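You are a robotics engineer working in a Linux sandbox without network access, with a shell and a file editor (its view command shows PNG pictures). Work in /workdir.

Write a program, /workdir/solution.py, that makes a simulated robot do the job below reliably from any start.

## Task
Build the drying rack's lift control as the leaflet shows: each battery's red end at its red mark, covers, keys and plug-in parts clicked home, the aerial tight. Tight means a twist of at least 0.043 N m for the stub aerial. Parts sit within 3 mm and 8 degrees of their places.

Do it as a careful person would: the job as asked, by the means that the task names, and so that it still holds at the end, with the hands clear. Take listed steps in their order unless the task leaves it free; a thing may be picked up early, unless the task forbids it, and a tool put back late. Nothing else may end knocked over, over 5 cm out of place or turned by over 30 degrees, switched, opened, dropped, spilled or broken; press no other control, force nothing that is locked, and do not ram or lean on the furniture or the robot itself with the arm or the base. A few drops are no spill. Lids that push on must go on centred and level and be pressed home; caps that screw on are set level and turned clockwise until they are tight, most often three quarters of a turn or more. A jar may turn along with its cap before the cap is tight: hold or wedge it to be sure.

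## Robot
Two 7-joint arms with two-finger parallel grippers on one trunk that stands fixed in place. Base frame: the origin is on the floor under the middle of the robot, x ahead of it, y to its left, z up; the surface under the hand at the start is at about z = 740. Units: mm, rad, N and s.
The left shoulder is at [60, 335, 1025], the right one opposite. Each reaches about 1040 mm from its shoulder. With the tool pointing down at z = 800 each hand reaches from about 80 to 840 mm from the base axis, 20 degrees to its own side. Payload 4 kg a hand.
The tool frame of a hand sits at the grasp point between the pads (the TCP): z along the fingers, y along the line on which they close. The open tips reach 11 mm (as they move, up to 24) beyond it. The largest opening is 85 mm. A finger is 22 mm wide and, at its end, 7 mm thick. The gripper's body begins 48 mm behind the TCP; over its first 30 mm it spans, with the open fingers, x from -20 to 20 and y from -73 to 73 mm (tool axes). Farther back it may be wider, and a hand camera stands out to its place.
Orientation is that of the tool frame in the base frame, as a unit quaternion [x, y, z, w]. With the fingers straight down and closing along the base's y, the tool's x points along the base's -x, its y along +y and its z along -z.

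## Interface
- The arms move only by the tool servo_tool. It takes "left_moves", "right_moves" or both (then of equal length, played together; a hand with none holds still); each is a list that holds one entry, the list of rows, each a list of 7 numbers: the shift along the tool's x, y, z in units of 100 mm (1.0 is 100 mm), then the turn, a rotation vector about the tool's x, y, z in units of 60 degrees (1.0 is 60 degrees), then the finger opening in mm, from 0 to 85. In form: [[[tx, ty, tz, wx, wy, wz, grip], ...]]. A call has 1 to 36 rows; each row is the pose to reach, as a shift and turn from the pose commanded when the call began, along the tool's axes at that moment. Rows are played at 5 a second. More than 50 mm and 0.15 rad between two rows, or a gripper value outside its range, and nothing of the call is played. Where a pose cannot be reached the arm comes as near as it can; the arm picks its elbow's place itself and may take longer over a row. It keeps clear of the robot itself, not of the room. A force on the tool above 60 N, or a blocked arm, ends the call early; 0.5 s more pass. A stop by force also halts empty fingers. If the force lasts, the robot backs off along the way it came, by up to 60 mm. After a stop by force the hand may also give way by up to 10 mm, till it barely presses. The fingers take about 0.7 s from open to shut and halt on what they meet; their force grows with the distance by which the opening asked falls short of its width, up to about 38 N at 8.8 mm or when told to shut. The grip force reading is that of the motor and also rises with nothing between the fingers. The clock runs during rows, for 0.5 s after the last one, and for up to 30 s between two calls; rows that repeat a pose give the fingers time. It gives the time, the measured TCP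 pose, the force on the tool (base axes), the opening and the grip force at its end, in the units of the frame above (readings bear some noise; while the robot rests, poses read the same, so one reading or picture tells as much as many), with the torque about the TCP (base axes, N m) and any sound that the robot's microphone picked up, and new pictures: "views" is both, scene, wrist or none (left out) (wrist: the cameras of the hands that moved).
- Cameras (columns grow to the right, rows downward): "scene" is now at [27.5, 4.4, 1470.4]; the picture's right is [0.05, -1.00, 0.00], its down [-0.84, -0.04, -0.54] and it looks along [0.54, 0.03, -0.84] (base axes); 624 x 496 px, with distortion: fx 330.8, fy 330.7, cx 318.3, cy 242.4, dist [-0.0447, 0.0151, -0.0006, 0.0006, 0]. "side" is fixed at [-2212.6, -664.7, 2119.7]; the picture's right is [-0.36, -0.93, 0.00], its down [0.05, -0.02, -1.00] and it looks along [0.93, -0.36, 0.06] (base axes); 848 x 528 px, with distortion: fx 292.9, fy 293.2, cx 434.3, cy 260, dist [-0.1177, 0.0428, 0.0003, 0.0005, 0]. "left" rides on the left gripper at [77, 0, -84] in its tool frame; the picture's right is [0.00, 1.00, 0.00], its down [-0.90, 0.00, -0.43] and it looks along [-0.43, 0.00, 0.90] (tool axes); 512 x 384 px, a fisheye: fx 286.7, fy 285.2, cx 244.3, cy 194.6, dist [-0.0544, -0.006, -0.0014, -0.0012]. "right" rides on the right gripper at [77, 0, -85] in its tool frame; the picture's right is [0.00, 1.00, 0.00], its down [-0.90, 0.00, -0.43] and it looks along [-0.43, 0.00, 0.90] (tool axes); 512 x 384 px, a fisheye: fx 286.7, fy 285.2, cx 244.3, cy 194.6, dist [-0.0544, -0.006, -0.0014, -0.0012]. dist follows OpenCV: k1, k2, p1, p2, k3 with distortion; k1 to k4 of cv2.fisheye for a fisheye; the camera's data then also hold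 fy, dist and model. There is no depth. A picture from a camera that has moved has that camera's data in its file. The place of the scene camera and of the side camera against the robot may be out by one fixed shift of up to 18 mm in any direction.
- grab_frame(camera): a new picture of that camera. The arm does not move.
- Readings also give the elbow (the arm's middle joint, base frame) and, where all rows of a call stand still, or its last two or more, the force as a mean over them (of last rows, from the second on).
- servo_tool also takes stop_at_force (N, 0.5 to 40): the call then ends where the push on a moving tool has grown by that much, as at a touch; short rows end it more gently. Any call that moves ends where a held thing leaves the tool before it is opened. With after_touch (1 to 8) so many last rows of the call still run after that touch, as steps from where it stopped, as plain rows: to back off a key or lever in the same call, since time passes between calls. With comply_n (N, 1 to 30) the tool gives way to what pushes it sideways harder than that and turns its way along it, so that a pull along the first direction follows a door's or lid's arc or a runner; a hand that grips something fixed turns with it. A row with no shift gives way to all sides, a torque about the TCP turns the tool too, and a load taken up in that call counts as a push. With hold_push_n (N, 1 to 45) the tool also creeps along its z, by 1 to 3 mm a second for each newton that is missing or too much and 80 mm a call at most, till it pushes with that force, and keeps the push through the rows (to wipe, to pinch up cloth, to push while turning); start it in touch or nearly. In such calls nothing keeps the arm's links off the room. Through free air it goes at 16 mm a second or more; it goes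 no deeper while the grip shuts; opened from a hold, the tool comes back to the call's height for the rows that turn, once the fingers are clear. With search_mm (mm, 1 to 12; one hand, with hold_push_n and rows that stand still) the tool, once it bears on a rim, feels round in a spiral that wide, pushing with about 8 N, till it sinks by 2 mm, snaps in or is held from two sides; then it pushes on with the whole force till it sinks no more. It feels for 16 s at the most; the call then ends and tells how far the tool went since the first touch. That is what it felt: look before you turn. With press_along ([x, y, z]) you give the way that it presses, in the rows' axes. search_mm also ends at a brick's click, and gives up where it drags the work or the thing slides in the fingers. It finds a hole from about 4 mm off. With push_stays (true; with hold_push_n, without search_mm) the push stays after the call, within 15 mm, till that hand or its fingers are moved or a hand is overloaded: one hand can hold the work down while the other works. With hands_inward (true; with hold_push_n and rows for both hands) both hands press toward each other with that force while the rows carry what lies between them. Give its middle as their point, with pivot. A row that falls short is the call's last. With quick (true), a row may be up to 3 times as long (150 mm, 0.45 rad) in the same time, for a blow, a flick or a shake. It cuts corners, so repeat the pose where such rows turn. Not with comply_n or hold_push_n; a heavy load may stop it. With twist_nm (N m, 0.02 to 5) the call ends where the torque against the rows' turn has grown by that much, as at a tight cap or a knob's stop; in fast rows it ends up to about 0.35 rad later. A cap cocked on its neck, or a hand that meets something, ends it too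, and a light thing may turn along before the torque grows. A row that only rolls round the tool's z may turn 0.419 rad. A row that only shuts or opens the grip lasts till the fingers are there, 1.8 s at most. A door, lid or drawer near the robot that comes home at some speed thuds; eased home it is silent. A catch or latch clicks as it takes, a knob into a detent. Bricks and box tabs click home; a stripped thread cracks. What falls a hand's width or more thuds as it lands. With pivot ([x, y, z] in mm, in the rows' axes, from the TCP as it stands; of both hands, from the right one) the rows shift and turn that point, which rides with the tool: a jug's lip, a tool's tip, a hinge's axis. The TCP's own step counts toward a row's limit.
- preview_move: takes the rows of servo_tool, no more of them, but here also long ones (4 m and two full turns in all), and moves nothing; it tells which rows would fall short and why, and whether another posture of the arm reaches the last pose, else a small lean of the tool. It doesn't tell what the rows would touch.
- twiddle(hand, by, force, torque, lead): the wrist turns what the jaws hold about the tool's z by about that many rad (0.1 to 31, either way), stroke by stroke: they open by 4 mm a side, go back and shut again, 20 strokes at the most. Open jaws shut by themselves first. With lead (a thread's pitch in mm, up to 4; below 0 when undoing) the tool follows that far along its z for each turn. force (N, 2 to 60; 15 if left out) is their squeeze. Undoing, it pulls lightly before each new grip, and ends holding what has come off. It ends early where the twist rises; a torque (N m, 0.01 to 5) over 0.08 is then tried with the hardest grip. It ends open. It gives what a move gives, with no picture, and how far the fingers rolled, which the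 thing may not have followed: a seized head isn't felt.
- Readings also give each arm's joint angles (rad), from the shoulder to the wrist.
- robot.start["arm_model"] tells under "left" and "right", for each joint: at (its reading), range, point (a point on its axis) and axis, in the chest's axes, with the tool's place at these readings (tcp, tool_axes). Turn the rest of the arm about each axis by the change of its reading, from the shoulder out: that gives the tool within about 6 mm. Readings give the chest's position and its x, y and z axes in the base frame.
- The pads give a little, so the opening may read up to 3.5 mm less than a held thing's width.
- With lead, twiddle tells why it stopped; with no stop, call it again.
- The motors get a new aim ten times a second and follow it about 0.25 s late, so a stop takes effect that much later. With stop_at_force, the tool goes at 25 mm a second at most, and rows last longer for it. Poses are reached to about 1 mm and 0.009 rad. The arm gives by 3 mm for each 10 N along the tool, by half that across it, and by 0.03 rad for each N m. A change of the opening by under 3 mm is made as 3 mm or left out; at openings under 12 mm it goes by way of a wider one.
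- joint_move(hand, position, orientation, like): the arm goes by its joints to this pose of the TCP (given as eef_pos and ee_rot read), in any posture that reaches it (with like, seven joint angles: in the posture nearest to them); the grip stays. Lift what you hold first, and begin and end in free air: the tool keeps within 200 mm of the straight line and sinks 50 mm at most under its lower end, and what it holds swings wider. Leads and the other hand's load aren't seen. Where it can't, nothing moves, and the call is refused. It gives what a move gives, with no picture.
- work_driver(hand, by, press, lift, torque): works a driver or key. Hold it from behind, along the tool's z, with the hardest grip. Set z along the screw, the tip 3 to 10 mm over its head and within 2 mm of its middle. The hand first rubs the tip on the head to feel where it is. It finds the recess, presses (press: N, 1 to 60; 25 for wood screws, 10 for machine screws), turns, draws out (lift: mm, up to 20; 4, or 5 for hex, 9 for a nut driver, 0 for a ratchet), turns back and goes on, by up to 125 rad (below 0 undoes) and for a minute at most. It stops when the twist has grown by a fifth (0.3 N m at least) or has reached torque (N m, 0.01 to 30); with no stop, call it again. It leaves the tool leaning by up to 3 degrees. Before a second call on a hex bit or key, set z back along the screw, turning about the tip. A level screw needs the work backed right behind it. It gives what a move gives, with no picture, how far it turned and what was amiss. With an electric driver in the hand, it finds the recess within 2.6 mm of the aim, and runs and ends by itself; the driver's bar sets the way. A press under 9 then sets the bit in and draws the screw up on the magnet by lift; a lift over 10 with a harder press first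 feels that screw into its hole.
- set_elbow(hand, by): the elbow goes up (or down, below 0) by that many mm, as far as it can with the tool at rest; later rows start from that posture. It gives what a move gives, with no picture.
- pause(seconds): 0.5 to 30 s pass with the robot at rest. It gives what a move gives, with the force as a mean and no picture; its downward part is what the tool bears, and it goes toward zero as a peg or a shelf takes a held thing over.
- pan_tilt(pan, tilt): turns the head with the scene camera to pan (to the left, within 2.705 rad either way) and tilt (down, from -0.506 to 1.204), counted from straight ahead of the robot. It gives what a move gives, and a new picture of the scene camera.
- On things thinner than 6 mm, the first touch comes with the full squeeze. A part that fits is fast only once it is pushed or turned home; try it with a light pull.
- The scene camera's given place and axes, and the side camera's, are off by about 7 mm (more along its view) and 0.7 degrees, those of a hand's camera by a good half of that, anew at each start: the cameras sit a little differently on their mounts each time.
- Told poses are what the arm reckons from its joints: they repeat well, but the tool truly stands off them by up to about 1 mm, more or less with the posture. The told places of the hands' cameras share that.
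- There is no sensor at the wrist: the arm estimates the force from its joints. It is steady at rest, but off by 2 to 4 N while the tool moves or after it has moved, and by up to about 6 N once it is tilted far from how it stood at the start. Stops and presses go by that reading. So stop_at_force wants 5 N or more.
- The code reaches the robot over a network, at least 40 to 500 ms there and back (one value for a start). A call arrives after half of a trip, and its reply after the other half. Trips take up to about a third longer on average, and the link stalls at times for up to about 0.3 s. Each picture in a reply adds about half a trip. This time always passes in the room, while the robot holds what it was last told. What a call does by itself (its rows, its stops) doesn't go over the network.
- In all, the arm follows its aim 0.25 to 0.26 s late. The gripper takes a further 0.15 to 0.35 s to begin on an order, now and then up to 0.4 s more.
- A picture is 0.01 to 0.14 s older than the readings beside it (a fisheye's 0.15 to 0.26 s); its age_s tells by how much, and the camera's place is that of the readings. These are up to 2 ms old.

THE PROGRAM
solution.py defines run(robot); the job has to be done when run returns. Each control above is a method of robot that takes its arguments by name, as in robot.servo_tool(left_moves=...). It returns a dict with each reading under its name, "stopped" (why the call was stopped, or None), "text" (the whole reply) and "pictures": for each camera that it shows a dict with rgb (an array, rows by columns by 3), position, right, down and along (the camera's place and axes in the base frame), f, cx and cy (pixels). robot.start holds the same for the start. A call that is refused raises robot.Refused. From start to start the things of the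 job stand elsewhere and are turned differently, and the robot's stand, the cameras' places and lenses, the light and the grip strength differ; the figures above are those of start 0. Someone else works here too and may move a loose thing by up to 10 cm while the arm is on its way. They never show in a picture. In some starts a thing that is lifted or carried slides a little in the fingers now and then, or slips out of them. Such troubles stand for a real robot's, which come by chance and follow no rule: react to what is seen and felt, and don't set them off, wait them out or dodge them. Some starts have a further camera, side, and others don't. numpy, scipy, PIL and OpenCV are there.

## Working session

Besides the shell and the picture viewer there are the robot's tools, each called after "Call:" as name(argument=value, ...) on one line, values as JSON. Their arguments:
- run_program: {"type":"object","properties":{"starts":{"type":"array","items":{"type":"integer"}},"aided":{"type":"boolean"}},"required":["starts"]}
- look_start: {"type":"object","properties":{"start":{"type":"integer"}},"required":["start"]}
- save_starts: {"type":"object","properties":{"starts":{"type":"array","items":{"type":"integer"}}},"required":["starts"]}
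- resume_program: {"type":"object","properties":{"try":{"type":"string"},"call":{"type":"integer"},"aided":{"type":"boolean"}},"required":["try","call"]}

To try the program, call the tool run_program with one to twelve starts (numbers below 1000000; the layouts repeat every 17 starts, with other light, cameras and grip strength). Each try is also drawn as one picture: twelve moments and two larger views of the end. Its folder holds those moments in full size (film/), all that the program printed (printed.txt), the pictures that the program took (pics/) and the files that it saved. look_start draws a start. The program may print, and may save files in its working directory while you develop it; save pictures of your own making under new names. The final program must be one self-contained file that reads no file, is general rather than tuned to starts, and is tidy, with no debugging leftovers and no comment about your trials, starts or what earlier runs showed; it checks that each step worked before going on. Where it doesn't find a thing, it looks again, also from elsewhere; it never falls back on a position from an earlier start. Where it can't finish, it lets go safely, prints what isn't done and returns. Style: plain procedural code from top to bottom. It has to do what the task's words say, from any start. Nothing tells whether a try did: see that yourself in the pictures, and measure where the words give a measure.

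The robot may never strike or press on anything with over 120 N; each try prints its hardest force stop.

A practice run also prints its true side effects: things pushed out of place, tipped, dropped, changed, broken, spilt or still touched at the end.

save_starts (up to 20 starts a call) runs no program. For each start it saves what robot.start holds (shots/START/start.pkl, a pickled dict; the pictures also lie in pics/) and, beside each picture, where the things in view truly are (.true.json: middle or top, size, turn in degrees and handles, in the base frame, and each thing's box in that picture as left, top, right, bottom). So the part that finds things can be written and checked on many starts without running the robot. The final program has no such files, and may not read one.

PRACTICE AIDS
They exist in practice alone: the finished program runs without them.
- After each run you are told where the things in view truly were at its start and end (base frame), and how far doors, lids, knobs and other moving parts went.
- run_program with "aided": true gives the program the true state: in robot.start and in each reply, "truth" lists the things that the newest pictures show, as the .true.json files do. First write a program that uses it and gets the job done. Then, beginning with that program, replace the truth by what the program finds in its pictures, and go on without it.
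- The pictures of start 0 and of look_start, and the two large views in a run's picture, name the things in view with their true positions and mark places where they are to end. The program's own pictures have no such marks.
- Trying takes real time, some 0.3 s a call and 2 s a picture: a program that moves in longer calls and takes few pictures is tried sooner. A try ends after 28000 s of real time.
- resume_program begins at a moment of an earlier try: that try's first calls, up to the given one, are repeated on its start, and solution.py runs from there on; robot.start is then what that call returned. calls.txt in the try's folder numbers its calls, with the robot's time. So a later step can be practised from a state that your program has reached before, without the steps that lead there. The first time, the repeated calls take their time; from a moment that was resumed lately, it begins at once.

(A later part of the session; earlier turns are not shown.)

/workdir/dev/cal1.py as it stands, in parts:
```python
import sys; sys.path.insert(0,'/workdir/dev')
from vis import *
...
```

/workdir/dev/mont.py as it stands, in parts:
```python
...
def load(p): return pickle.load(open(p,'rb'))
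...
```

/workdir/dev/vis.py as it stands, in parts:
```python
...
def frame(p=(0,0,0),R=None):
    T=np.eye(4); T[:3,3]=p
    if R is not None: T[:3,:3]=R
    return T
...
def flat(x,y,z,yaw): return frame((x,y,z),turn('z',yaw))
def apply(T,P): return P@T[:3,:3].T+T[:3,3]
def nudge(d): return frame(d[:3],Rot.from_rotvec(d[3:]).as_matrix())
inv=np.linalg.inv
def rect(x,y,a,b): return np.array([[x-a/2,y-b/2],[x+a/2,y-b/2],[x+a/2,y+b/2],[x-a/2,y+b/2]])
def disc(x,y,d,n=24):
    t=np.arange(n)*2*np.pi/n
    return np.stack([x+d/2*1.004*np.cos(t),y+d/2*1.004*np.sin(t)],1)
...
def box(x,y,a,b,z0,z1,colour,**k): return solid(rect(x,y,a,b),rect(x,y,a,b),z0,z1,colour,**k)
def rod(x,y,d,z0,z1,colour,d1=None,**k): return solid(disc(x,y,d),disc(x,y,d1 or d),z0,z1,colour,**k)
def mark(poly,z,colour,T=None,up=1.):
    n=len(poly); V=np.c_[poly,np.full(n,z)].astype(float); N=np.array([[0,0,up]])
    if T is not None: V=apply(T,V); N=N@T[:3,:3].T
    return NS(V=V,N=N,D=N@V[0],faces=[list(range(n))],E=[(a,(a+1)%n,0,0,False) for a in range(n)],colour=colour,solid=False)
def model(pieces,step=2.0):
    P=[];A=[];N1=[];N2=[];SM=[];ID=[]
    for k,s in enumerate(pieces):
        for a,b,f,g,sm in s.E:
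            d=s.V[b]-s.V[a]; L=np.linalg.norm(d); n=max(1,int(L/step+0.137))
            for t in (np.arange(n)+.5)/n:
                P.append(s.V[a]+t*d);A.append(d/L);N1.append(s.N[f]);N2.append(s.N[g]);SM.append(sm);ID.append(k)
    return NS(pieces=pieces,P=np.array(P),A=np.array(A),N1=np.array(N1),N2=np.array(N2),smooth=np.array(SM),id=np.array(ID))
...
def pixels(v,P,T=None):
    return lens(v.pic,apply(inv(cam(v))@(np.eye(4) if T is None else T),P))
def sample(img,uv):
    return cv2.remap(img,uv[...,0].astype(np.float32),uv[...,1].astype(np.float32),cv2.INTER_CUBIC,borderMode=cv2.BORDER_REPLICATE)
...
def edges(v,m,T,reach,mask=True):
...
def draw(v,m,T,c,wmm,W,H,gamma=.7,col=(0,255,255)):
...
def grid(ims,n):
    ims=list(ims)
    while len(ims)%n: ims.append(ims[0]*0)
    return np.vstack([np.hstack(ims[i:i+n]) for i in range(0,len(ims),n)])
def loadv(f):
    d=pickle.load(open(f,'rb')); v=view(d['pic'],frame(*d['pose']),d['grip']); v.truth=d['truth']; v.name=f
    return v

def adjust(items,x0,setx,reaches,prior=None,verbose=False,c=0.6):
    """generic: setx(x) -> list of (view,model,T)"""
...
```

View /tmp/a.png

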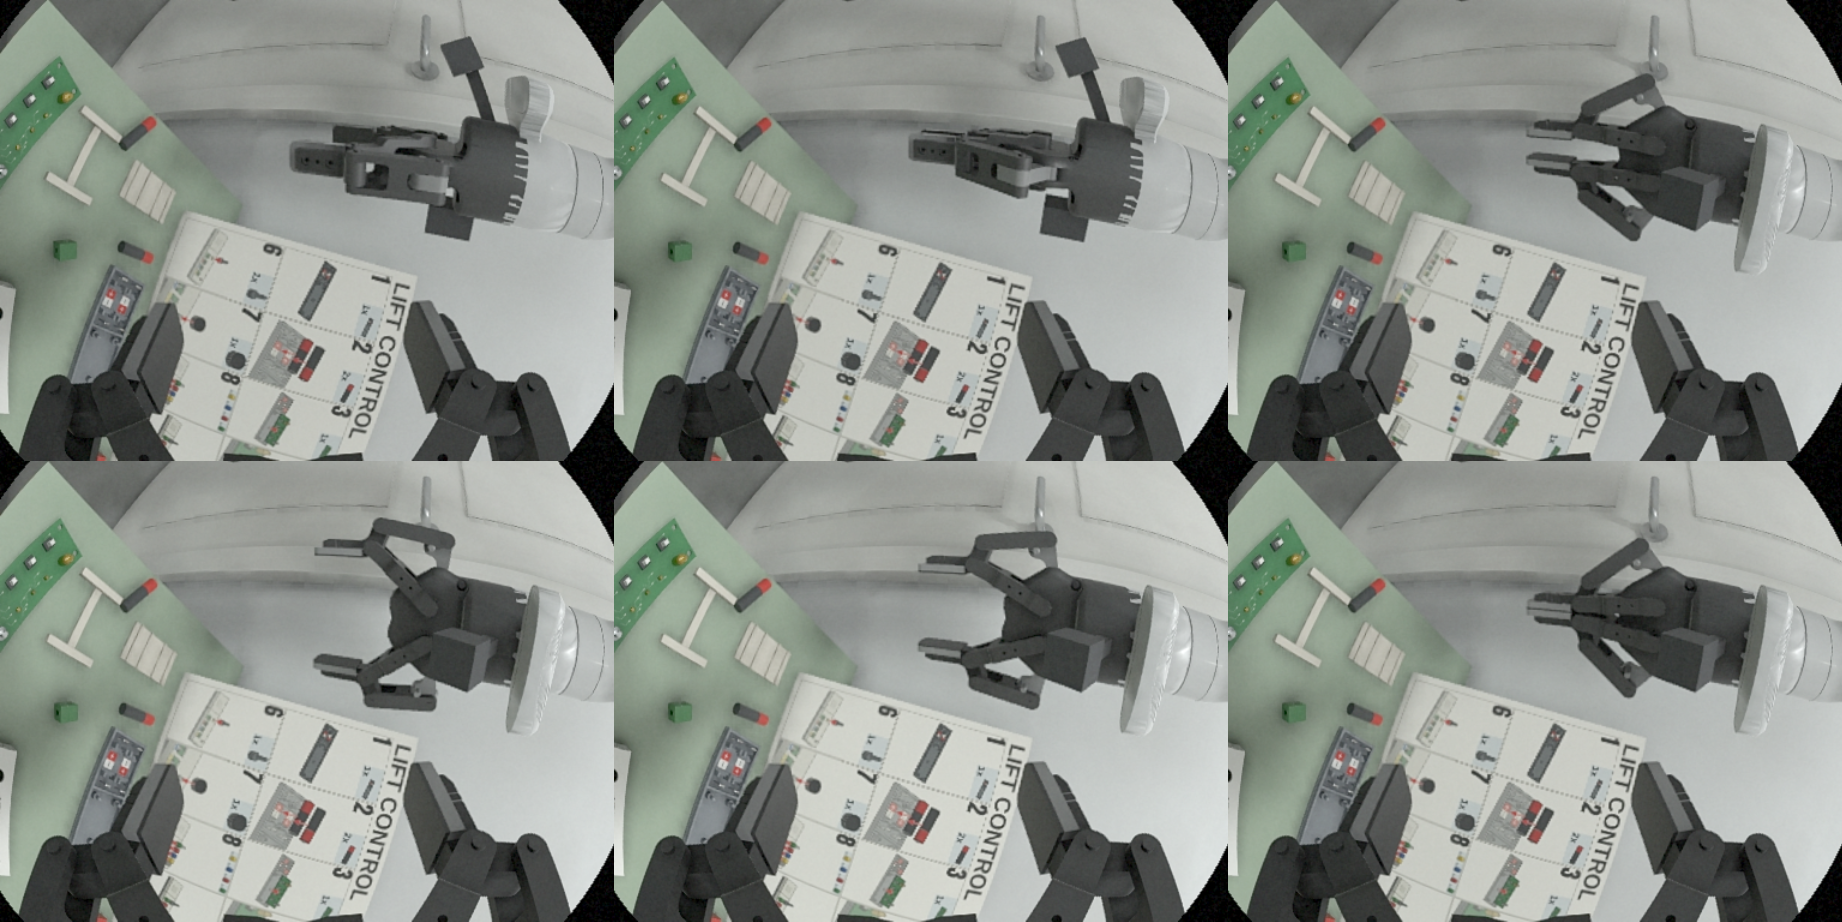

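View /tmp/b.png

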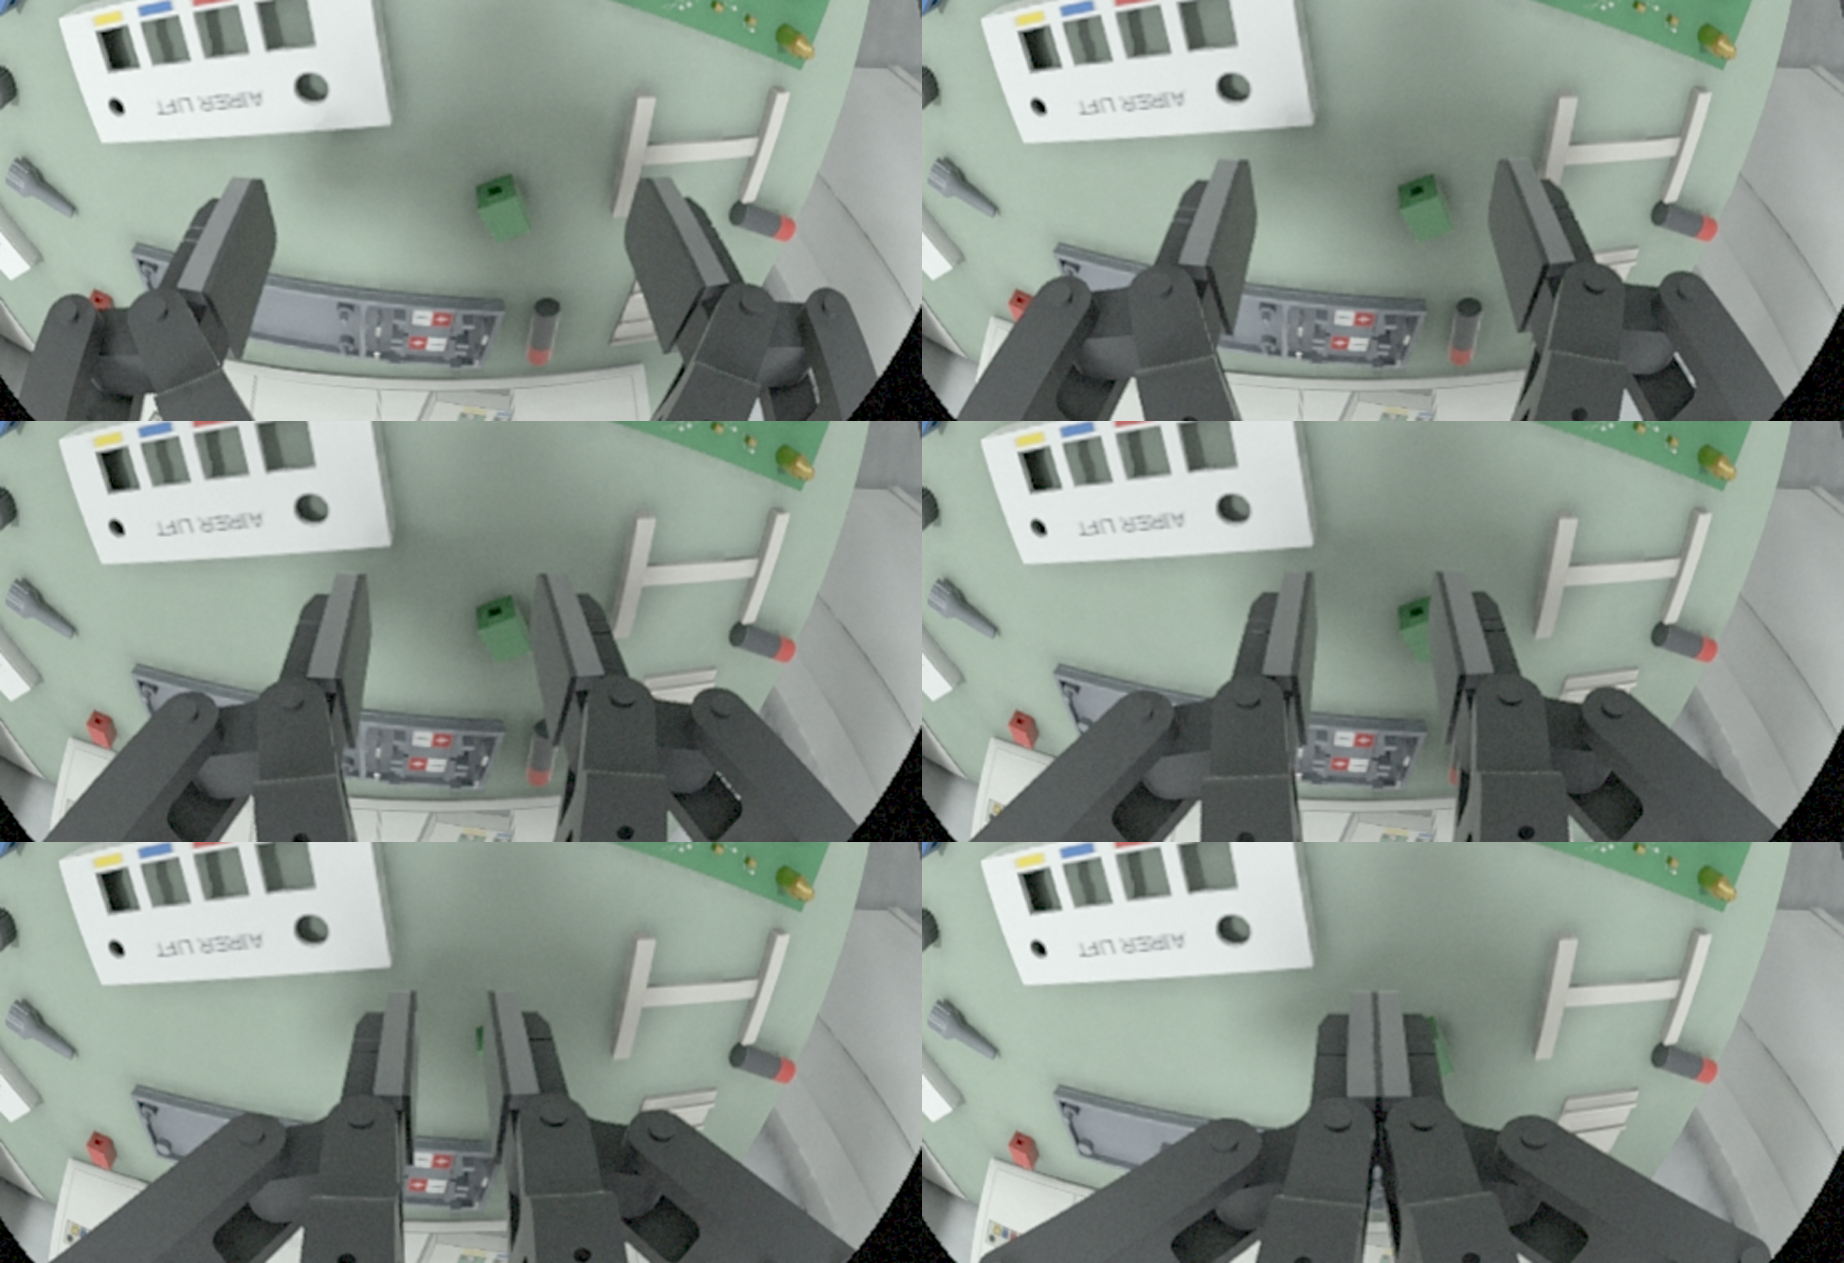

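```bash
cd /workdir; cat > dev/cal2.py <<'EOF'
import sys; sys.path.insert(0,'/workdir/dev')
from vis import *
np.set_printoptions(precision=2,suppress=True,linewidth=160)
def plate(p):
    ps=[box(0,0,p['L'],p['W'],-p['h'],0,'w')]
    for k in range(4):
        x=p['kx']+(k-1.5)*p['pitch']
        ps+=[mark(rect(x,p['ky'],p['kw'],p['kw']),0,'k'),mark(rect(x,p['my'],p['mw'],p['mh']),0,'k')]
    ps+=[mark(disc(p['ax'],p['ay'],p['ad']),0,'k'),mark(disc(p['wx'],p['wy'],p['wd']),0,'k')]
    return model(ps)
p0=dict(L=130,W=58,h=16,kx=0.,pitch=24,ky=-11.5,kw=18,my=-24.4,mw=15.6,mh=4.2,ax=-40,ay=12.5,ad=12,wx=47,wy=12.5,wd=8.8)
keys=list(p0); cache={}; FIX={}
for h,pos in (('left',(486,-63,757,-39)),('right',(491,-69,757,-40))):
    V=[loadv(f) for f in sorted(glob.glob('runs/005_start0/cal_%s*'%h))]
    def setx(x,lazy=False,free=True):
        F=nudge(np.r_[x[:3],np.radians(x[3:6])]); T=flat(*x[6:10])
        p=dict(zip(keys,x[10:])); k=tuple(x[10:])
        if k not in cache: cache[k]=plate(p)
        for v in V: v.fix=F
        return [(v,cache[k],T) for v in V]
    x=np.r_[np.zeros(6),pos,list(p0.values())]
    x,sd=adjust(None,x,setx,[14,14,10,8,6],prior=[3]*3+[.5]*3+[2]*4+[.01]*len(keys))
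    x,sd=adjust(None,x,setx,[8,6,4,3,3,2],prior=[3]*3+[.5]*3+[2]*4+[1]*len(keys),verbose=False)
    print(h,x[:10],sd[:10]); print({k:round(float(a),2) for k,a in zip(keys,x[10:])})
    L=setx(x); FIX[h]=V[0].fix
    for v,m,T in L:
        y,sd=adjust(None,np.zeros(6),lambda y,lazy=False:[(v,m,T@nudge(np.r_[y[:3],np.radians(y[3:])]))],[3,2,2])
        i,q,n,w=edges(v,m,T@nudge(np.r_[y[:3],np.radians(y[3:])]),2); r=((pixels(v,m.P[i],T@nudge(np.r_[y[:3],np.radians(y[3:])]))-q)*n).sum(1)
        print(T[:3,:3]@y[:3],y[3:],np.median(np.abs(r[w>.5])).round(2), (inv(v.tool)@v.told)[:3,3])
pickle.dump(FIX,open('dev/fix0.pkl','wb'))
EOF
time python3 dev/cal2.py
```

```text
left [ -3.46  -4.22   5.48  -1.04   0.25  -0.47 485.72 -62.25 756.45 -38.29] [0.09 0.12 0.42 0.03 0.03 0.1  0.02 0.02 0.04 0.1 ]
{'L': 130.62, 'W': 58.03, 'h': 16.45, 'kx': 0.19, 'pitch': 24.09, 'ky': -11.59, 'kw': 17.84, 'my': -23.57, 'mw': 15.82, 'mh': 6.15, 'ax': -39.98, 'ay': 12.36, 'ad': 11.94, 'wx': 47.33, 'wy': 12.45, 'wd': 8.48}
[-0.39  0.48 -0.76] [-0.06 -0.47 -0.09] 0.11 [ 77.24   1.02 -83.37]
[-0.08  0.38 -0.  ] [-0.02 -0.38  0.07] 0.15 [ 76.87   0.98 -84.18]
[-0.59  0.37  0.84] [ 0.25 -0.63 -0.35] 0.18 [ 77.11   0.79 -85.09]
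[ 0.03 -0.34 -0.21] [-0.11 -0.32  0.06] 0.14 [ 76.82   0.08 -84.2 ]
[-0.68 -0.59 -0.25] [-0.11 -0.5  -0.23] 0.14 [ 77.91   0.18 -84.25]
[-0.32  0.32 -0.71] [ 0.52  0.2  -0.19] 0.13 [ 76.86   0.76 -83.62]
[ 0.46 -0.06 -0.56] [-0.44  0.47  0.03] 0.14 [ 76.15  -0.58 -84.1 ]
[-0.26 -0.83 -0.06] [ 0.24  0.19 -0.26] 0.13 [ 77.5    0.14 -84.36]
[ 0.49  0.12 -0.31] [0.42 0.21 0.18] 0.17 [ 76.93   0.23 -84.1 ]
[0.3  0.12 0.03] [ 0.53  0.15 -0.22] 0.18 [ 77.07  -0.03 -83.76]
[-0.2   0.42 -0.58] [-2.04  0.82 -0.1 ] 0.14 [ 77.08   0.17 -83.93]
[-0.01 -0.09 -0.58] [-0.46  0.72 -0.01] 0.13 [ 76.17   0.41 -83.71]
[ 0.59 -0.32 -0.23] [-0.41  0.68 -0.22] 0.18 [ 77.56  -0.21 -84.27]
[-0.16 -0.48 -0.25] [0.06 0.57 0.03] 0.17 [ 76.82   1.03 -84.04]
[-0.08 -0.15  0.14] [ 0.14  0.51 -0.09] 0.18 [ 76.77   0.4  -83.82]
right [  1.33  -4.16  -2.81   0.03  -0.3    0.67 490.41 -69.   756.69 -39.82] [0.1  0.11 0.43 0.03 0.03 0.09 0.03 0.03 0.04 0.09]
{'L': 130.81, 'W': 58.33, 'h': 17.42, 'kx': 0.14, 'pitch': 24.14, 'ky': -11.52, 'kw': 17.99, 'my': -23.71, 'mw': 16.05, 'mh': 6.36, 'ax': -40.04, 'ay': 12.64, 'ad': 12.27, 'wx': 47.41, 'wy': 12.58, 'wd': 8.81}
[-0.16 -0.01 -1.04] [ 0.49 -0.42 -0.12] 0.17 [ 76.6   0.2 -84.1]
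[ 0.17  0.06 -0.66] [-0.05 -0.1   0.05] 0.09 [ 76.37   0.19 -83.22]
[0.06 0.53 0.02] [-0.39 -0.01 -0.08] 0.2 [ 76.17   0.45 -84.33]
[-0.92  0.85  0.47] [-0.63 -0.18  0.12] 0.13 [ 77.17   0.53 -84.6 ]
[-0.06 -0.26 -0.28] [-0.51  0.03 -0.19] 0.22 [ 76.56   0.   -83.7 ]
[-0.09 -0.16 -0.03] [-0.02 -0.02  0.08] 0.11 [ 76.29  -0.28 -84.26]
[-0.02 -0.9  -0.41] [-0.12  0.03 -0.06] 0.11 [ 76.26   0.14 -84.09]
[ 0.07 -0.03 -0.02] [-0.28 -0.05 -0.02] 0.13 [ 76.45  -0.1  -83.97]
[-0.05  0.11  0.07] [-0.1  -0.05 -0.02] 0.12 [ 77.05   0.15 -83.79]
[0.14 0.19 0.5 ] [ 0.08  0.13 -0.02] 0.12 [ 76.82   0.22 -84.39]
[-0.03 -0.34 -0.1 ] [ 0.22  0.27 -0.07] 0.1 [ 76.65   0.31 -84.05]
[ 0.7  -0.33  0.44] [-0.18  0.08  0.04] 0.1 [ 77.09   0.34 -84.  ]
[ 0.28  0.42 -0.08] [ 0.23 -0.06  0.1 ] 0.1 [ 76.93  -0.43 -84.02]
[0.02 0.08 0.26] [-0.1   0.34 -0.15] 0.14 [ 76.68  -0.18 -84.26]
[-0.02 -0.    0.07] [-0.05  0.15 -0.1 ] 0.12 [ 76.62  -0.33 -84.13]
real	0m3.829s
user	0m6.220s
sys	0m0.176s
```

```bash
cd /workdir; cat > dev/cal3.py <<'EOF'
import sys; sys.path.insert(0,'/workdir/dev')
from vis import *
import vis
np.set_printoptions(precision=2,suppress=True,linewidth=160)
FIX=pickle.load(open('dev/fix0.pkl','rb'))
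def pads(gl,gr,z,t,w,x0):
    m=model([box(x0,s*(g+t/2),w,t,z-37.5,z,'k') for s,g in ((-1,gl),(1,gr))],1.5)
    keep=m.P[:,2]>z-33
    for k in ('P','A','N1','N2','smooth','id'): setattr(m,k,getattr(m,k)[keep])
    return m
ims=[]
for h in ('left','right'):
    for g in (85,70,58,40,28,16):
        v=loadv('runs/005_start0/fing_%s_%02d.pkl'%(h,g)); v.fix=FIX[h]; T=v.tool; v.tool=None
        z=10.2+np.sqrt(57.15**2-(g/2-5)**2)-43
        x0=np.array([v.grip/2,v.grip/2,z,7,22,0])
        f=lambda x,lazy=False:[(v,pads(*x),T)]
        x,sd=adjust(None,x0,f,[5,4,3,2,2],prior=[2,2,2,.5,.3,2])
        print(h,v.grip,x,(x-x0),sd)
        if g in (85,40,16): ims.append(draw(v,pads(*x),T,apply(T,np.array([0,0,5.])),125,620,330,.5))
cv2.imwrite('/tmp/a.png',grid(ims,3))
EOF
time python3 dev/cal3.py
```

```text
left 85.2 [40.99 42.18  8.57  5.12 22.7   4.38] [-1.61 -0.42 -1.76 -1.88  0.7   4.38] [0.43 0.51 0.99 0.14 0.24 0.82]
left 70.3 [34.7  36.21 16.59  6.7  21.98  0.63] [-0.45  1.06  0.75 -0.3  -0.02  0.63] [0.37 0.47 1.14 0.21 0.26 0.95]
left 58.3 [28.7  30.12 19.83  6.7  21.98  0.58] [-0.45  0.97  0.76 -0.3  -0.02  0.58] [0.31 0.41 1.2  0.19 0.26 0.96]
left 40.3 [19.68 20.94 22.87  6.73 22.01  0.59] [-0.47  0.79  0.53 -0.27  0.01  0.59] [0.22 0.33 1.35 0.17 0.27 1.01]
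left 28.3 [13.79 15.13 23.17  6.87 22.01 -0.51] [-0.36  0.98 -0.46 -0.13  0.01 -0.51] [0.16 0.27 1.47 0.15 0.28 1.05]
left 16.3 [ 7.78  9.05 23.78  6.83 22.   -0.8 ] [-0.37  0.9  -0.49 -0.17 -0.   -0.8 ] [0.09 0.19 1.54 0.14 0.29 1.07]
right 85.2 [42.65 42.98 10.43  6.64 22.   -0.17] [ 0.05  0.38  0.1  -0.36 -0.   -0.17] [0.48 0.46 1.05 0.16 0.24 0.89]
right 70.3 [35.2  35.48 15.94  6.64 21.99 -0.25] [ 0.05  0.33  0.09 -0.36 -0.01 -0.25] [0.41 0.38 1.14 0.16 0.24 0.91]
right 58.1 [29.19 29.47 19.14  6.66 21.98 -0.34] [ 0.14  0.42  0.08 -0.34 -0.02 -0.34] [0.36 0.33 1.22 0.15 0.25 0.94]
right 40.1 [20.2  20.45 22.38  6.72 21.96 -0.62] [ 0.15  0.4   0.03 -0.28 -0.04 -0.62] [0.27 0.24 1.36 0.15 0.26 0.99]
right 28.1 [14.34 14.58 22.82  6.91 21.92 -1.92] [ 0.29  0.53 -0.82 -0.09 -0.08 -1.92] [0.2  0.18 1.44 0.14 0.27 1.01]
right 16.1 [ 8.19  8.43 23.49  6.87 21.94 -1.88] [ 0.14  0.38 -0.78 -0.13 -0.06 -1.88] [0.14 0.11 1.55 0.14 0.29 1.06]
real	0m1.249s
user	0m1.340s
sys	0m0.086s
```

View /tmp/a.png

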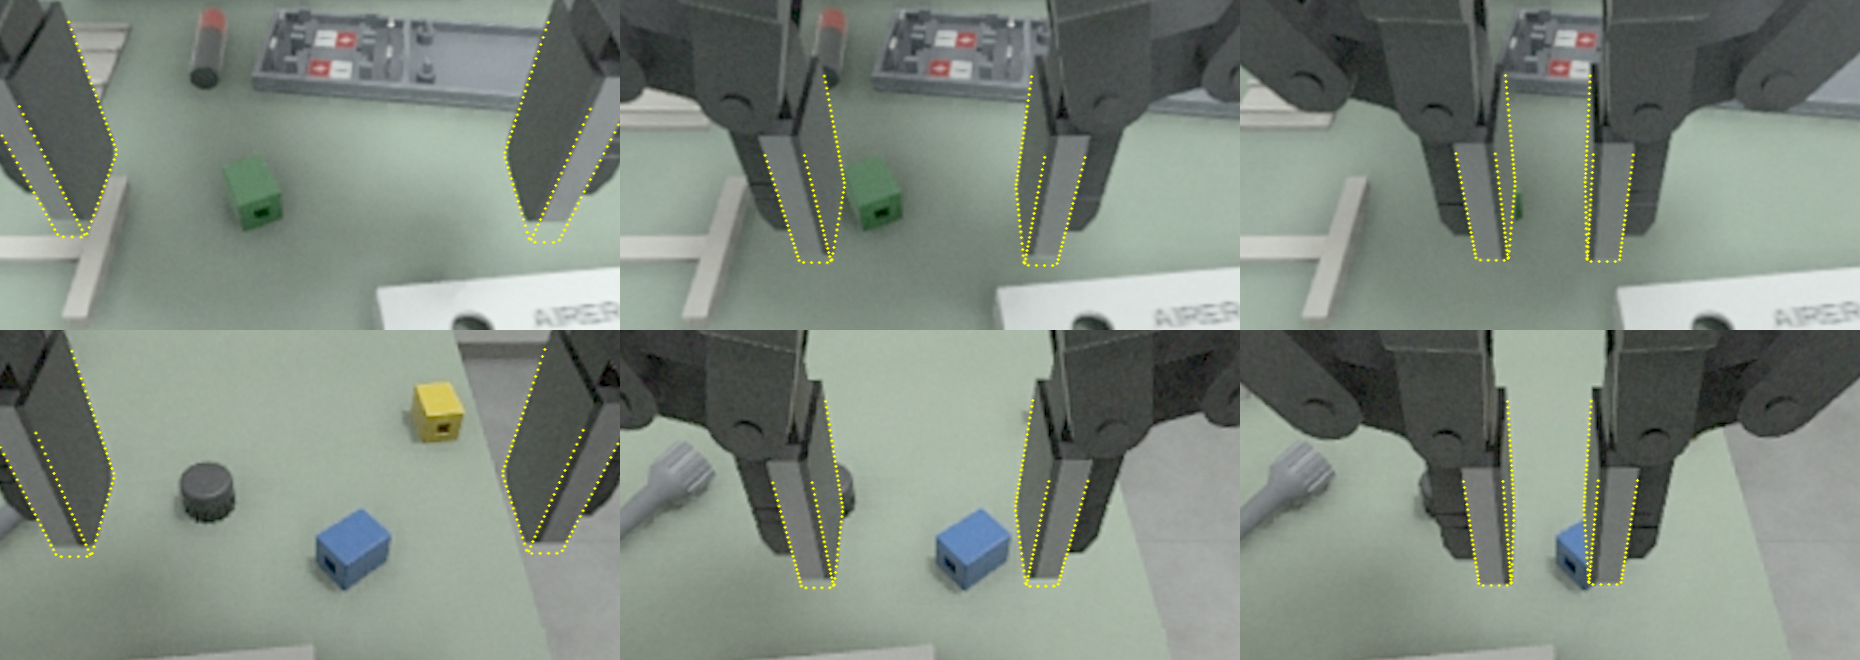

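```bash
cd /workdir; cat > dev/cal4.py <<'EOF'
import sys; sys.path.insert(0,'/workdir/dev')
from vis import *
FIX=pickle.load(open('dev/fix0.pkl','rb'))
ims=[]
for j in (0,1,3,2):
    v=loadv('runs/005_start0/hand_%d.pkl'%j); v.fix=FIX['right']
    (p,R),g=pickle.load(open('runs/005_start0/hand_%d_left.pk'%j,'rb')); T=frame(p,R)
    S=3.6
    a,b=np.meshgrid((np.arange(900)/S-200),(np.arange(720)/S-100))
    if j<2: P=np.stack([-b,np.zeros_like(a),a],-1)
    else: P=np.stack([np.zeros_like(a)+11,b,a],-1)
    im=sample(v.pic['rgb'][...,::-1].copy(),pixels(v,P,T)); im=(255*(im/255.)**.55).astype(np.uint8)
    for z in range(-200,50,20): cv2.line(im,(int((z+200)*S),0),(int((z+200)*S),720),(0,255,255) if z%100 else (0,0,255),1)
    for z in range(-100,100,20): cv2.line(im,(0,int((z+100)*S)),(900,int((z+100)*S)),(0,255,255) if z%100 else (0,0,255),1)
    ims.append(im)
cv2.imwrite('/tmp/a.png',grid(ims,2))
EOF
time python3 dev/cal4.py
```

```text
real	0m0.787s
user	0m0.798s
sys	0m0.145s
```

View /tmp/a.png

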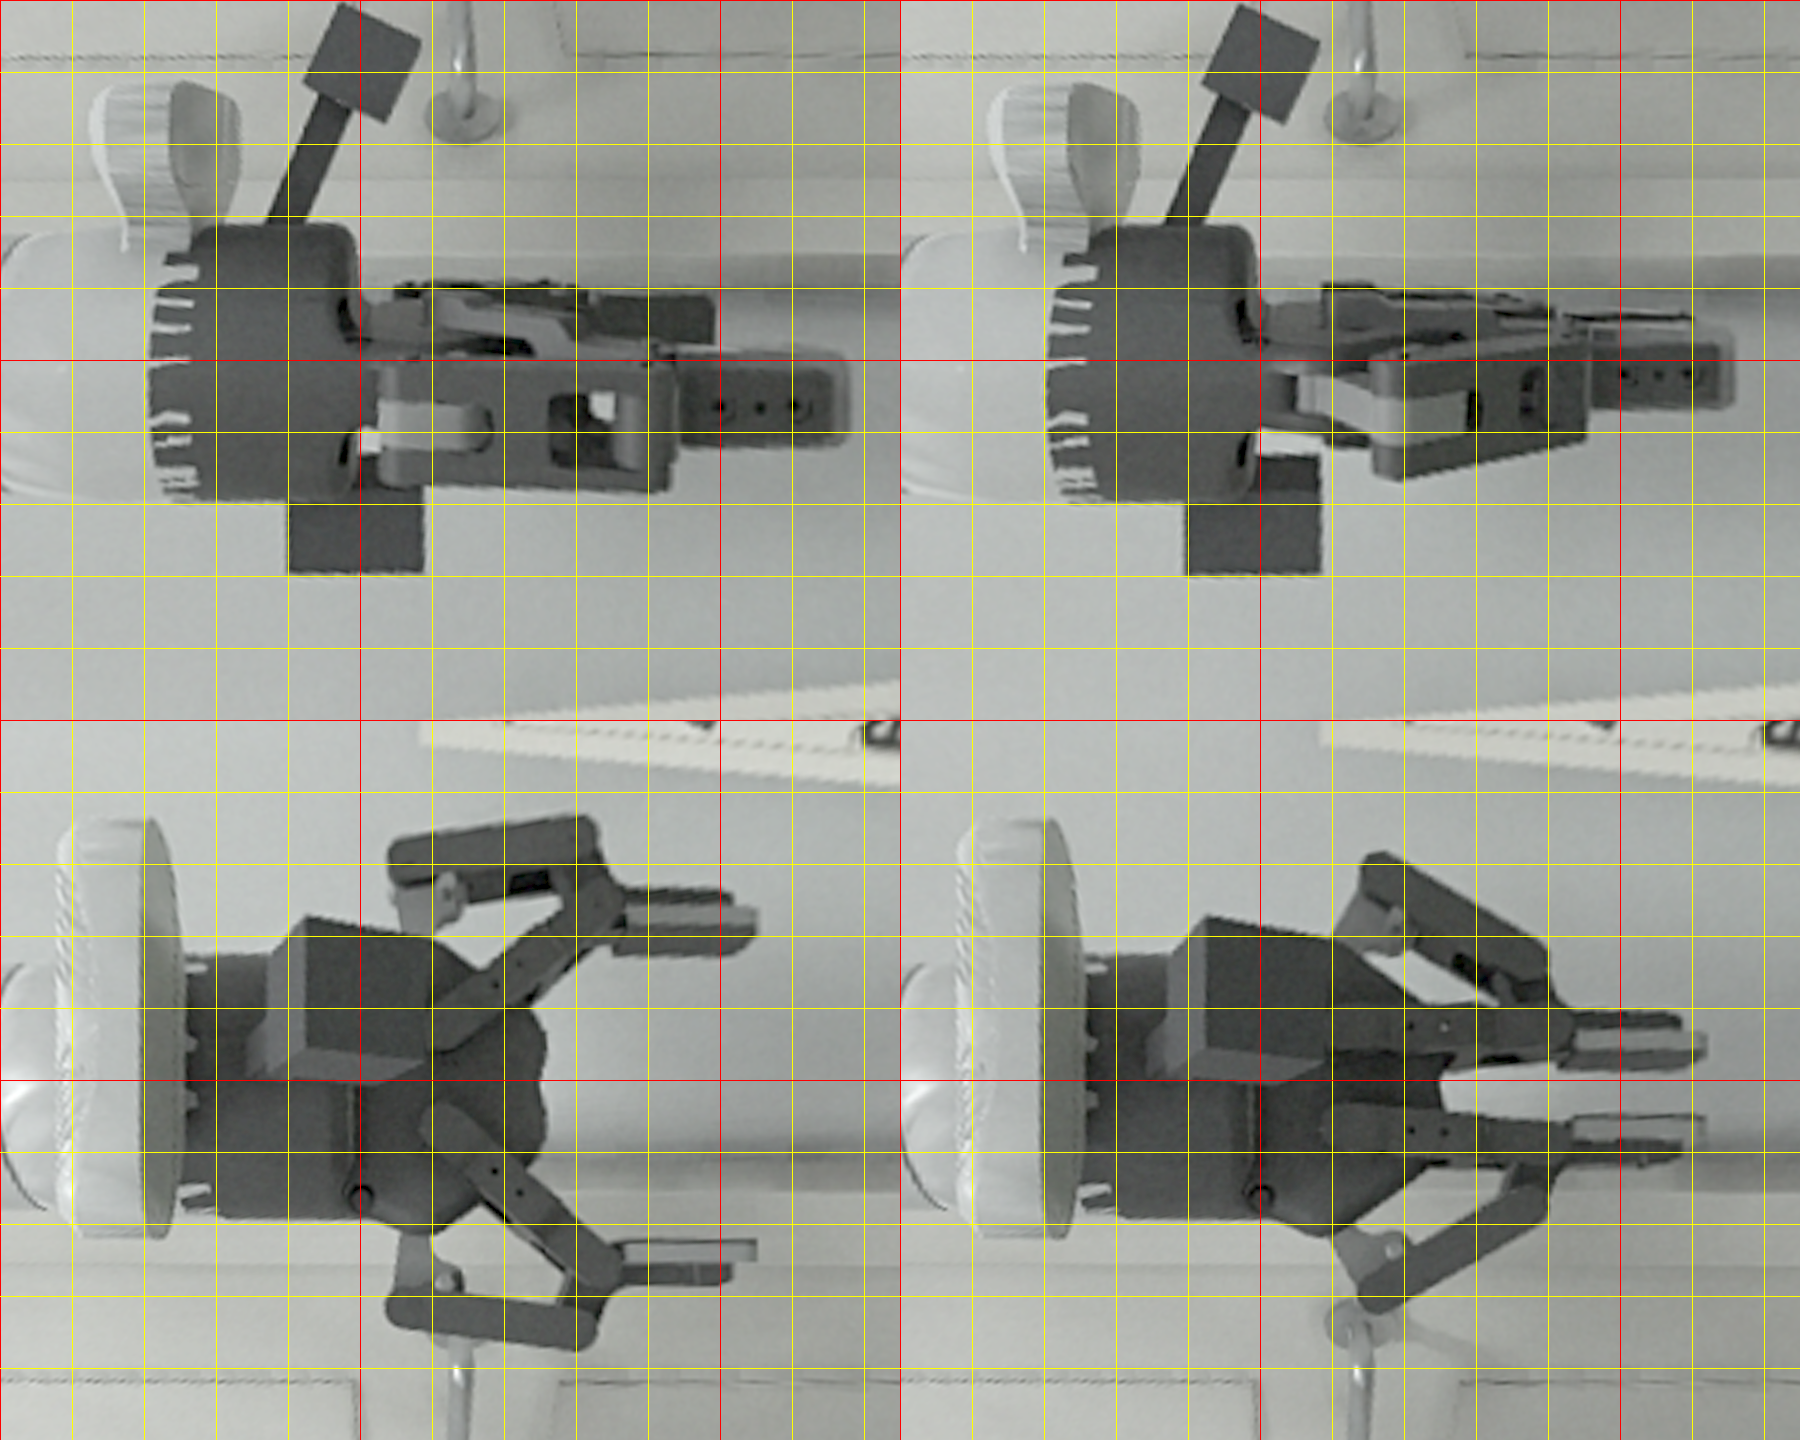

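```bash
cd /workdir; cat > dev/cal5.py <<'EOF'
import sys; sys.path.insert(0,'/workdir/dev')
from vis import *
np.set_printoptions(precision=2,suppress=True,linewidth=160)
FIX=pickle.load(open('dev/fix0.pkl','rb'))
def pads(g,z,t=6.7,w=22):
    m=model([box(0,s*(g/2+t/2),w,t,z-37.5,z,'k') for s in (-1,1)],1.0)
    keep=m.P[:,2]>z-30
    for k in ('P','A','N1','N2','smooth','id'): setattr(m,k,getattr(m,k)[keep])
    return m
ims=[]
for h in ('left','right'):
    V=[loadv('runs/005_start0/fing_%s_%02d.pkl'%(h,g)) for g in (85,70,58,40,28,16)]
    Ts=[v.tool for v in V]
    for v in V: v.tool=None
    M=[pads(v.grip,10.3+np.sqrt(57.15**2-(v.grip/2-5)**2)-43) for v in V]
    def f(x,lazy=False):
        for v in V: v.fix=FIX[h]@nudge(np.r_[x[:3],np.radians(x[3:])])
        return list(zip(V,M,Ts))
    f(np.zeros(6))
    ims+=[draw(V[k],M[k],Ts[k],apply(Ts[k],np.array([0,V[k].grip/2,10.])),45,450,450,.5) for k in (0,5)]
    x,sd=adjust(None,np.zeros(6),f,[10,8,6,5,4,3,2,2],prior=[5,5,5,.5,.5,.5],verbose=False); print(h,x,sd)
    ims+=[draw(V[k],M[k],Ts[k],apply(Ts[k],np.array([0,V[k].grip/2,10.])),45,450,450,.5) for k in (0,5)]
cv2.imwrite('/tmp/a.png',grid(ims,4))
EOF
time python3 dev/cal5.py
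```

```text
left [-0.56  1.86  0.08  0.42  0.12  0.45] [0.19 0.42 0.18 0.23 0.09 0.06]
right [-0.63 -0.4   0.81 -0.14  0.25  0.02] [0.19 0.45 0.2  0.23 0.08 0.06]
real	0m0.930s
user	0m0.897s
sys	0m0.156s
```

View /tmp/a.png

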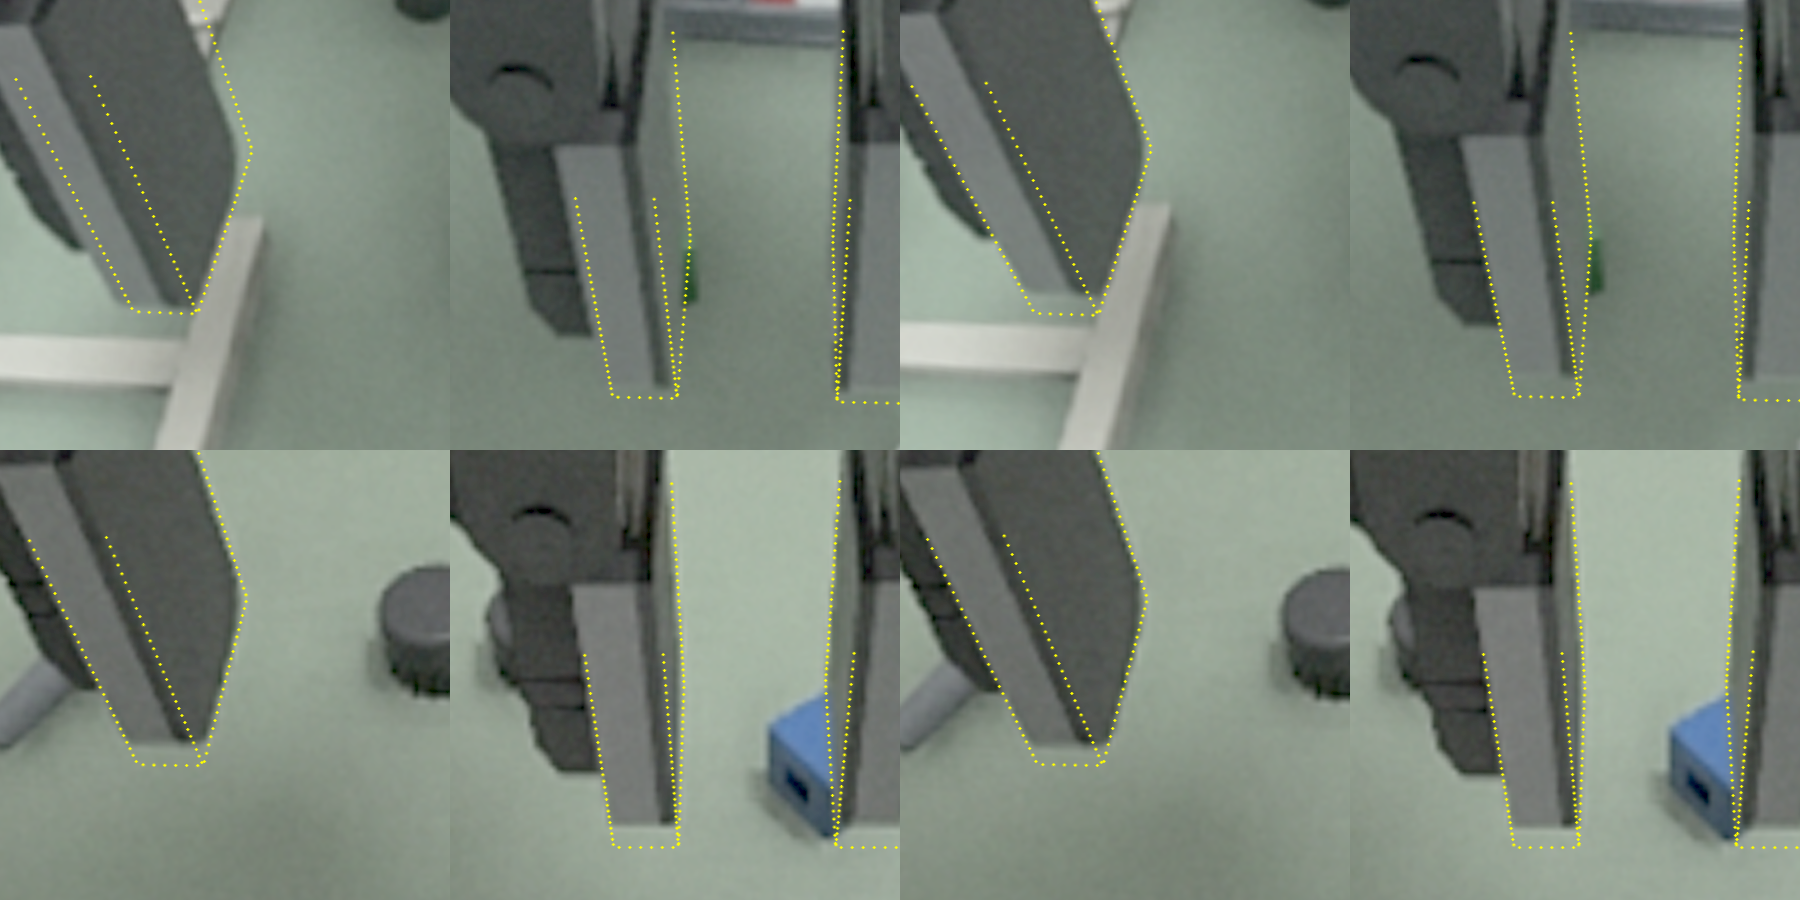

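```bash
cd /workdir; cat > dev/meas.py <<'EOF'
import sys; sys.path.insert(0,'/workdir/dev')
from vis import *
np.set_printoptions(precision=2,suppress=True,linewidth=160)
FIX=pickle.load(open('dev/fix0.pkl','rb'))
def d6(y): return nudge(np.r_[y[:3],np.radians(y[3:6])])
def measure(files,h,build,p0,T0,sd=1.5,out='/tmp/a.png',w=120,W=600,H=450,n=3,centre=None,show=None,rounds=3,first=(8,6,4),g=.55):
    V=[loadv(f) for f in files]
    for v in V: v.fix=FIX[h]
    keys=list(p0); cache={}
    def mod(x):
        k=tuple(x)
        if k not in cache: cache[k]=build(NS(**dict(zip(keys,x))))
        return cache[k]
    p=np.array(list(p0.values()),float); m=mod(p)
    x,_=adjust(None,np.zeros(6),lambda y,lazy=False:[(v,m,T0@d6(y)) for v in V],first,prior=[3,3,1,.3,.3,2]); T=T0@d6(x); print('pose',x)
    Ts=[T]*len(V)
    for r in range(rounds):
        m=mod(p)
        Ts=[T@d6(adjust(None,np.zeros(6),lambda y,lazy=False:[(v,m,T@d6(y))],[3,2],prior=[.3,.3,.3,.1,.1,.1])[0]) for v in V]
        p,s=adjust(None,p,lambda x,lazy=False:[(v,mod(x),t) for v,t in zip(V,Ts)],[4,3,2] if r==0 else [3,2],prior=[sd]*len(p))
    print({k:round(float(a),1) for k,a in zip(keys,p)})
    m=mod(p); idx=show or range(len(V))
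    cv2.imwrite(out,grid([draw(V[i],m,Ts[i],apply(Ts[i],np.array(centre(V[i]) if centre else [0,0,5.])),w,W,H,g) for i in idx],n))
EOF
cat > dev/m_shell.py <<'EOF'
from meas import *
def build(p):
    s=[box(0,0,200,58,0,p.fl,'g',lines=False)]
    for k in (-1,1):
        s+=[box(0,k*(29-p.t/2),200,p.t,0,p.h,'g'),box(k*(100-p.t/2),0,p.t,58-2*p.t,0,p.h,'g')]
        for j in (-1,1):
            s+=[box(p.bx+j*p.cx,k*p.by,p.ct,p.cw,p.fl,p.ch,'g'),box(p.bx+j*p.rx,k*p.by,p.rt,p.rw,p.fl,p.rh,'g')]
            s+=[mark(rect(p.bx+j*p.mw/2,k*p.by,p.mw,p.mh),p.fl+.1,'r')]
            for i in (-1,1): s+=[box(p.bx+j*p.px,k*p.by+i*p.py,p.pl,p.pt,p.fl,p.ph,'g')]
    s+=[box(p.dx,0,p.dt,58-2*p.t,p.fl,p.dh,'g')]
    for x,y,peg in ((p.x0,p.y0,1),(p.x0,p.y1,1),(p.x1,p.y1,1),(p.x2,p.y2,0),(p.x3,0,0)):
        s+=[rod(x,y,p.bd,p.fl,p.bh,'g')]
        if peg: s+=[rod(x,y,p.gd,p.bh,p.gh,'g',d1=p.gd2)]
    return model(s,1.5)
p0=dict(fl=2,t=2.5,h=9,bx=-65,by=12,cx=26.5,ct=1.5,cw=8,ch=15,rx=13,rt=5,rw=20,rh=4,mw=10,mh=13,px=16,py=8.5,pl=5.5,pt=3,ph=15,dx=-30,dt=2.5,dh=9,x0=-21,y0=16,y1=-16,x1=91,x2=91,y2=16,x3=35,bd=9,bh=7,gd=4,gd2=3,gh=13)
D='runs/004_start0/'
measure(sorted(glob.glob(D+'bay*'))+sorted(glob.glob(D+'shell*')),'left',build,p0,flat(583,55,740,-52),centre=lambda v:[-62,0,5.] if 'bay' in v.name else [35,0,5.],show=[0,2,3,4,8,11],w=125)
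EOF
time python3 dev/m_shell.py
```

```text
pose [-0.84  0.49 -0.38 -0.75  0.12  0.47]
{'fl': 3.6, 't': 3.0, 'h': 9.0, 'bx': -65.4, 'by': 12.6, 'cx': 27.1, 'ct': 1.8, 'cw': 7.7, 'ch': 15.8, 'rx': 12.7, 'rt': 5.3, 'rw': 21.3, 'rh': 4.4, 'mw': 10.1, 'mh': 13.1, 'px': 17.1, 'py': 9.1, 'pl': 5.7, 'pt': 2.8, 'ph': 14.4, 'dx': -30.2, 'dt': 2.8, 'dh': 9.0, 'x0': -20.6, 'y0': 16.7, 'y1': -16.6, 'x1': 91.9, 'x2': 92.1, 'y2': 16.7, 'x3': 35.7, 'bd': 9.0, 'bh': 9.4, 'gd': 4.2, 'gd2': 4.3, 'gh': 15.2}
real	0m11.012s
user	0m11.704s
sys	0m0.329s
```

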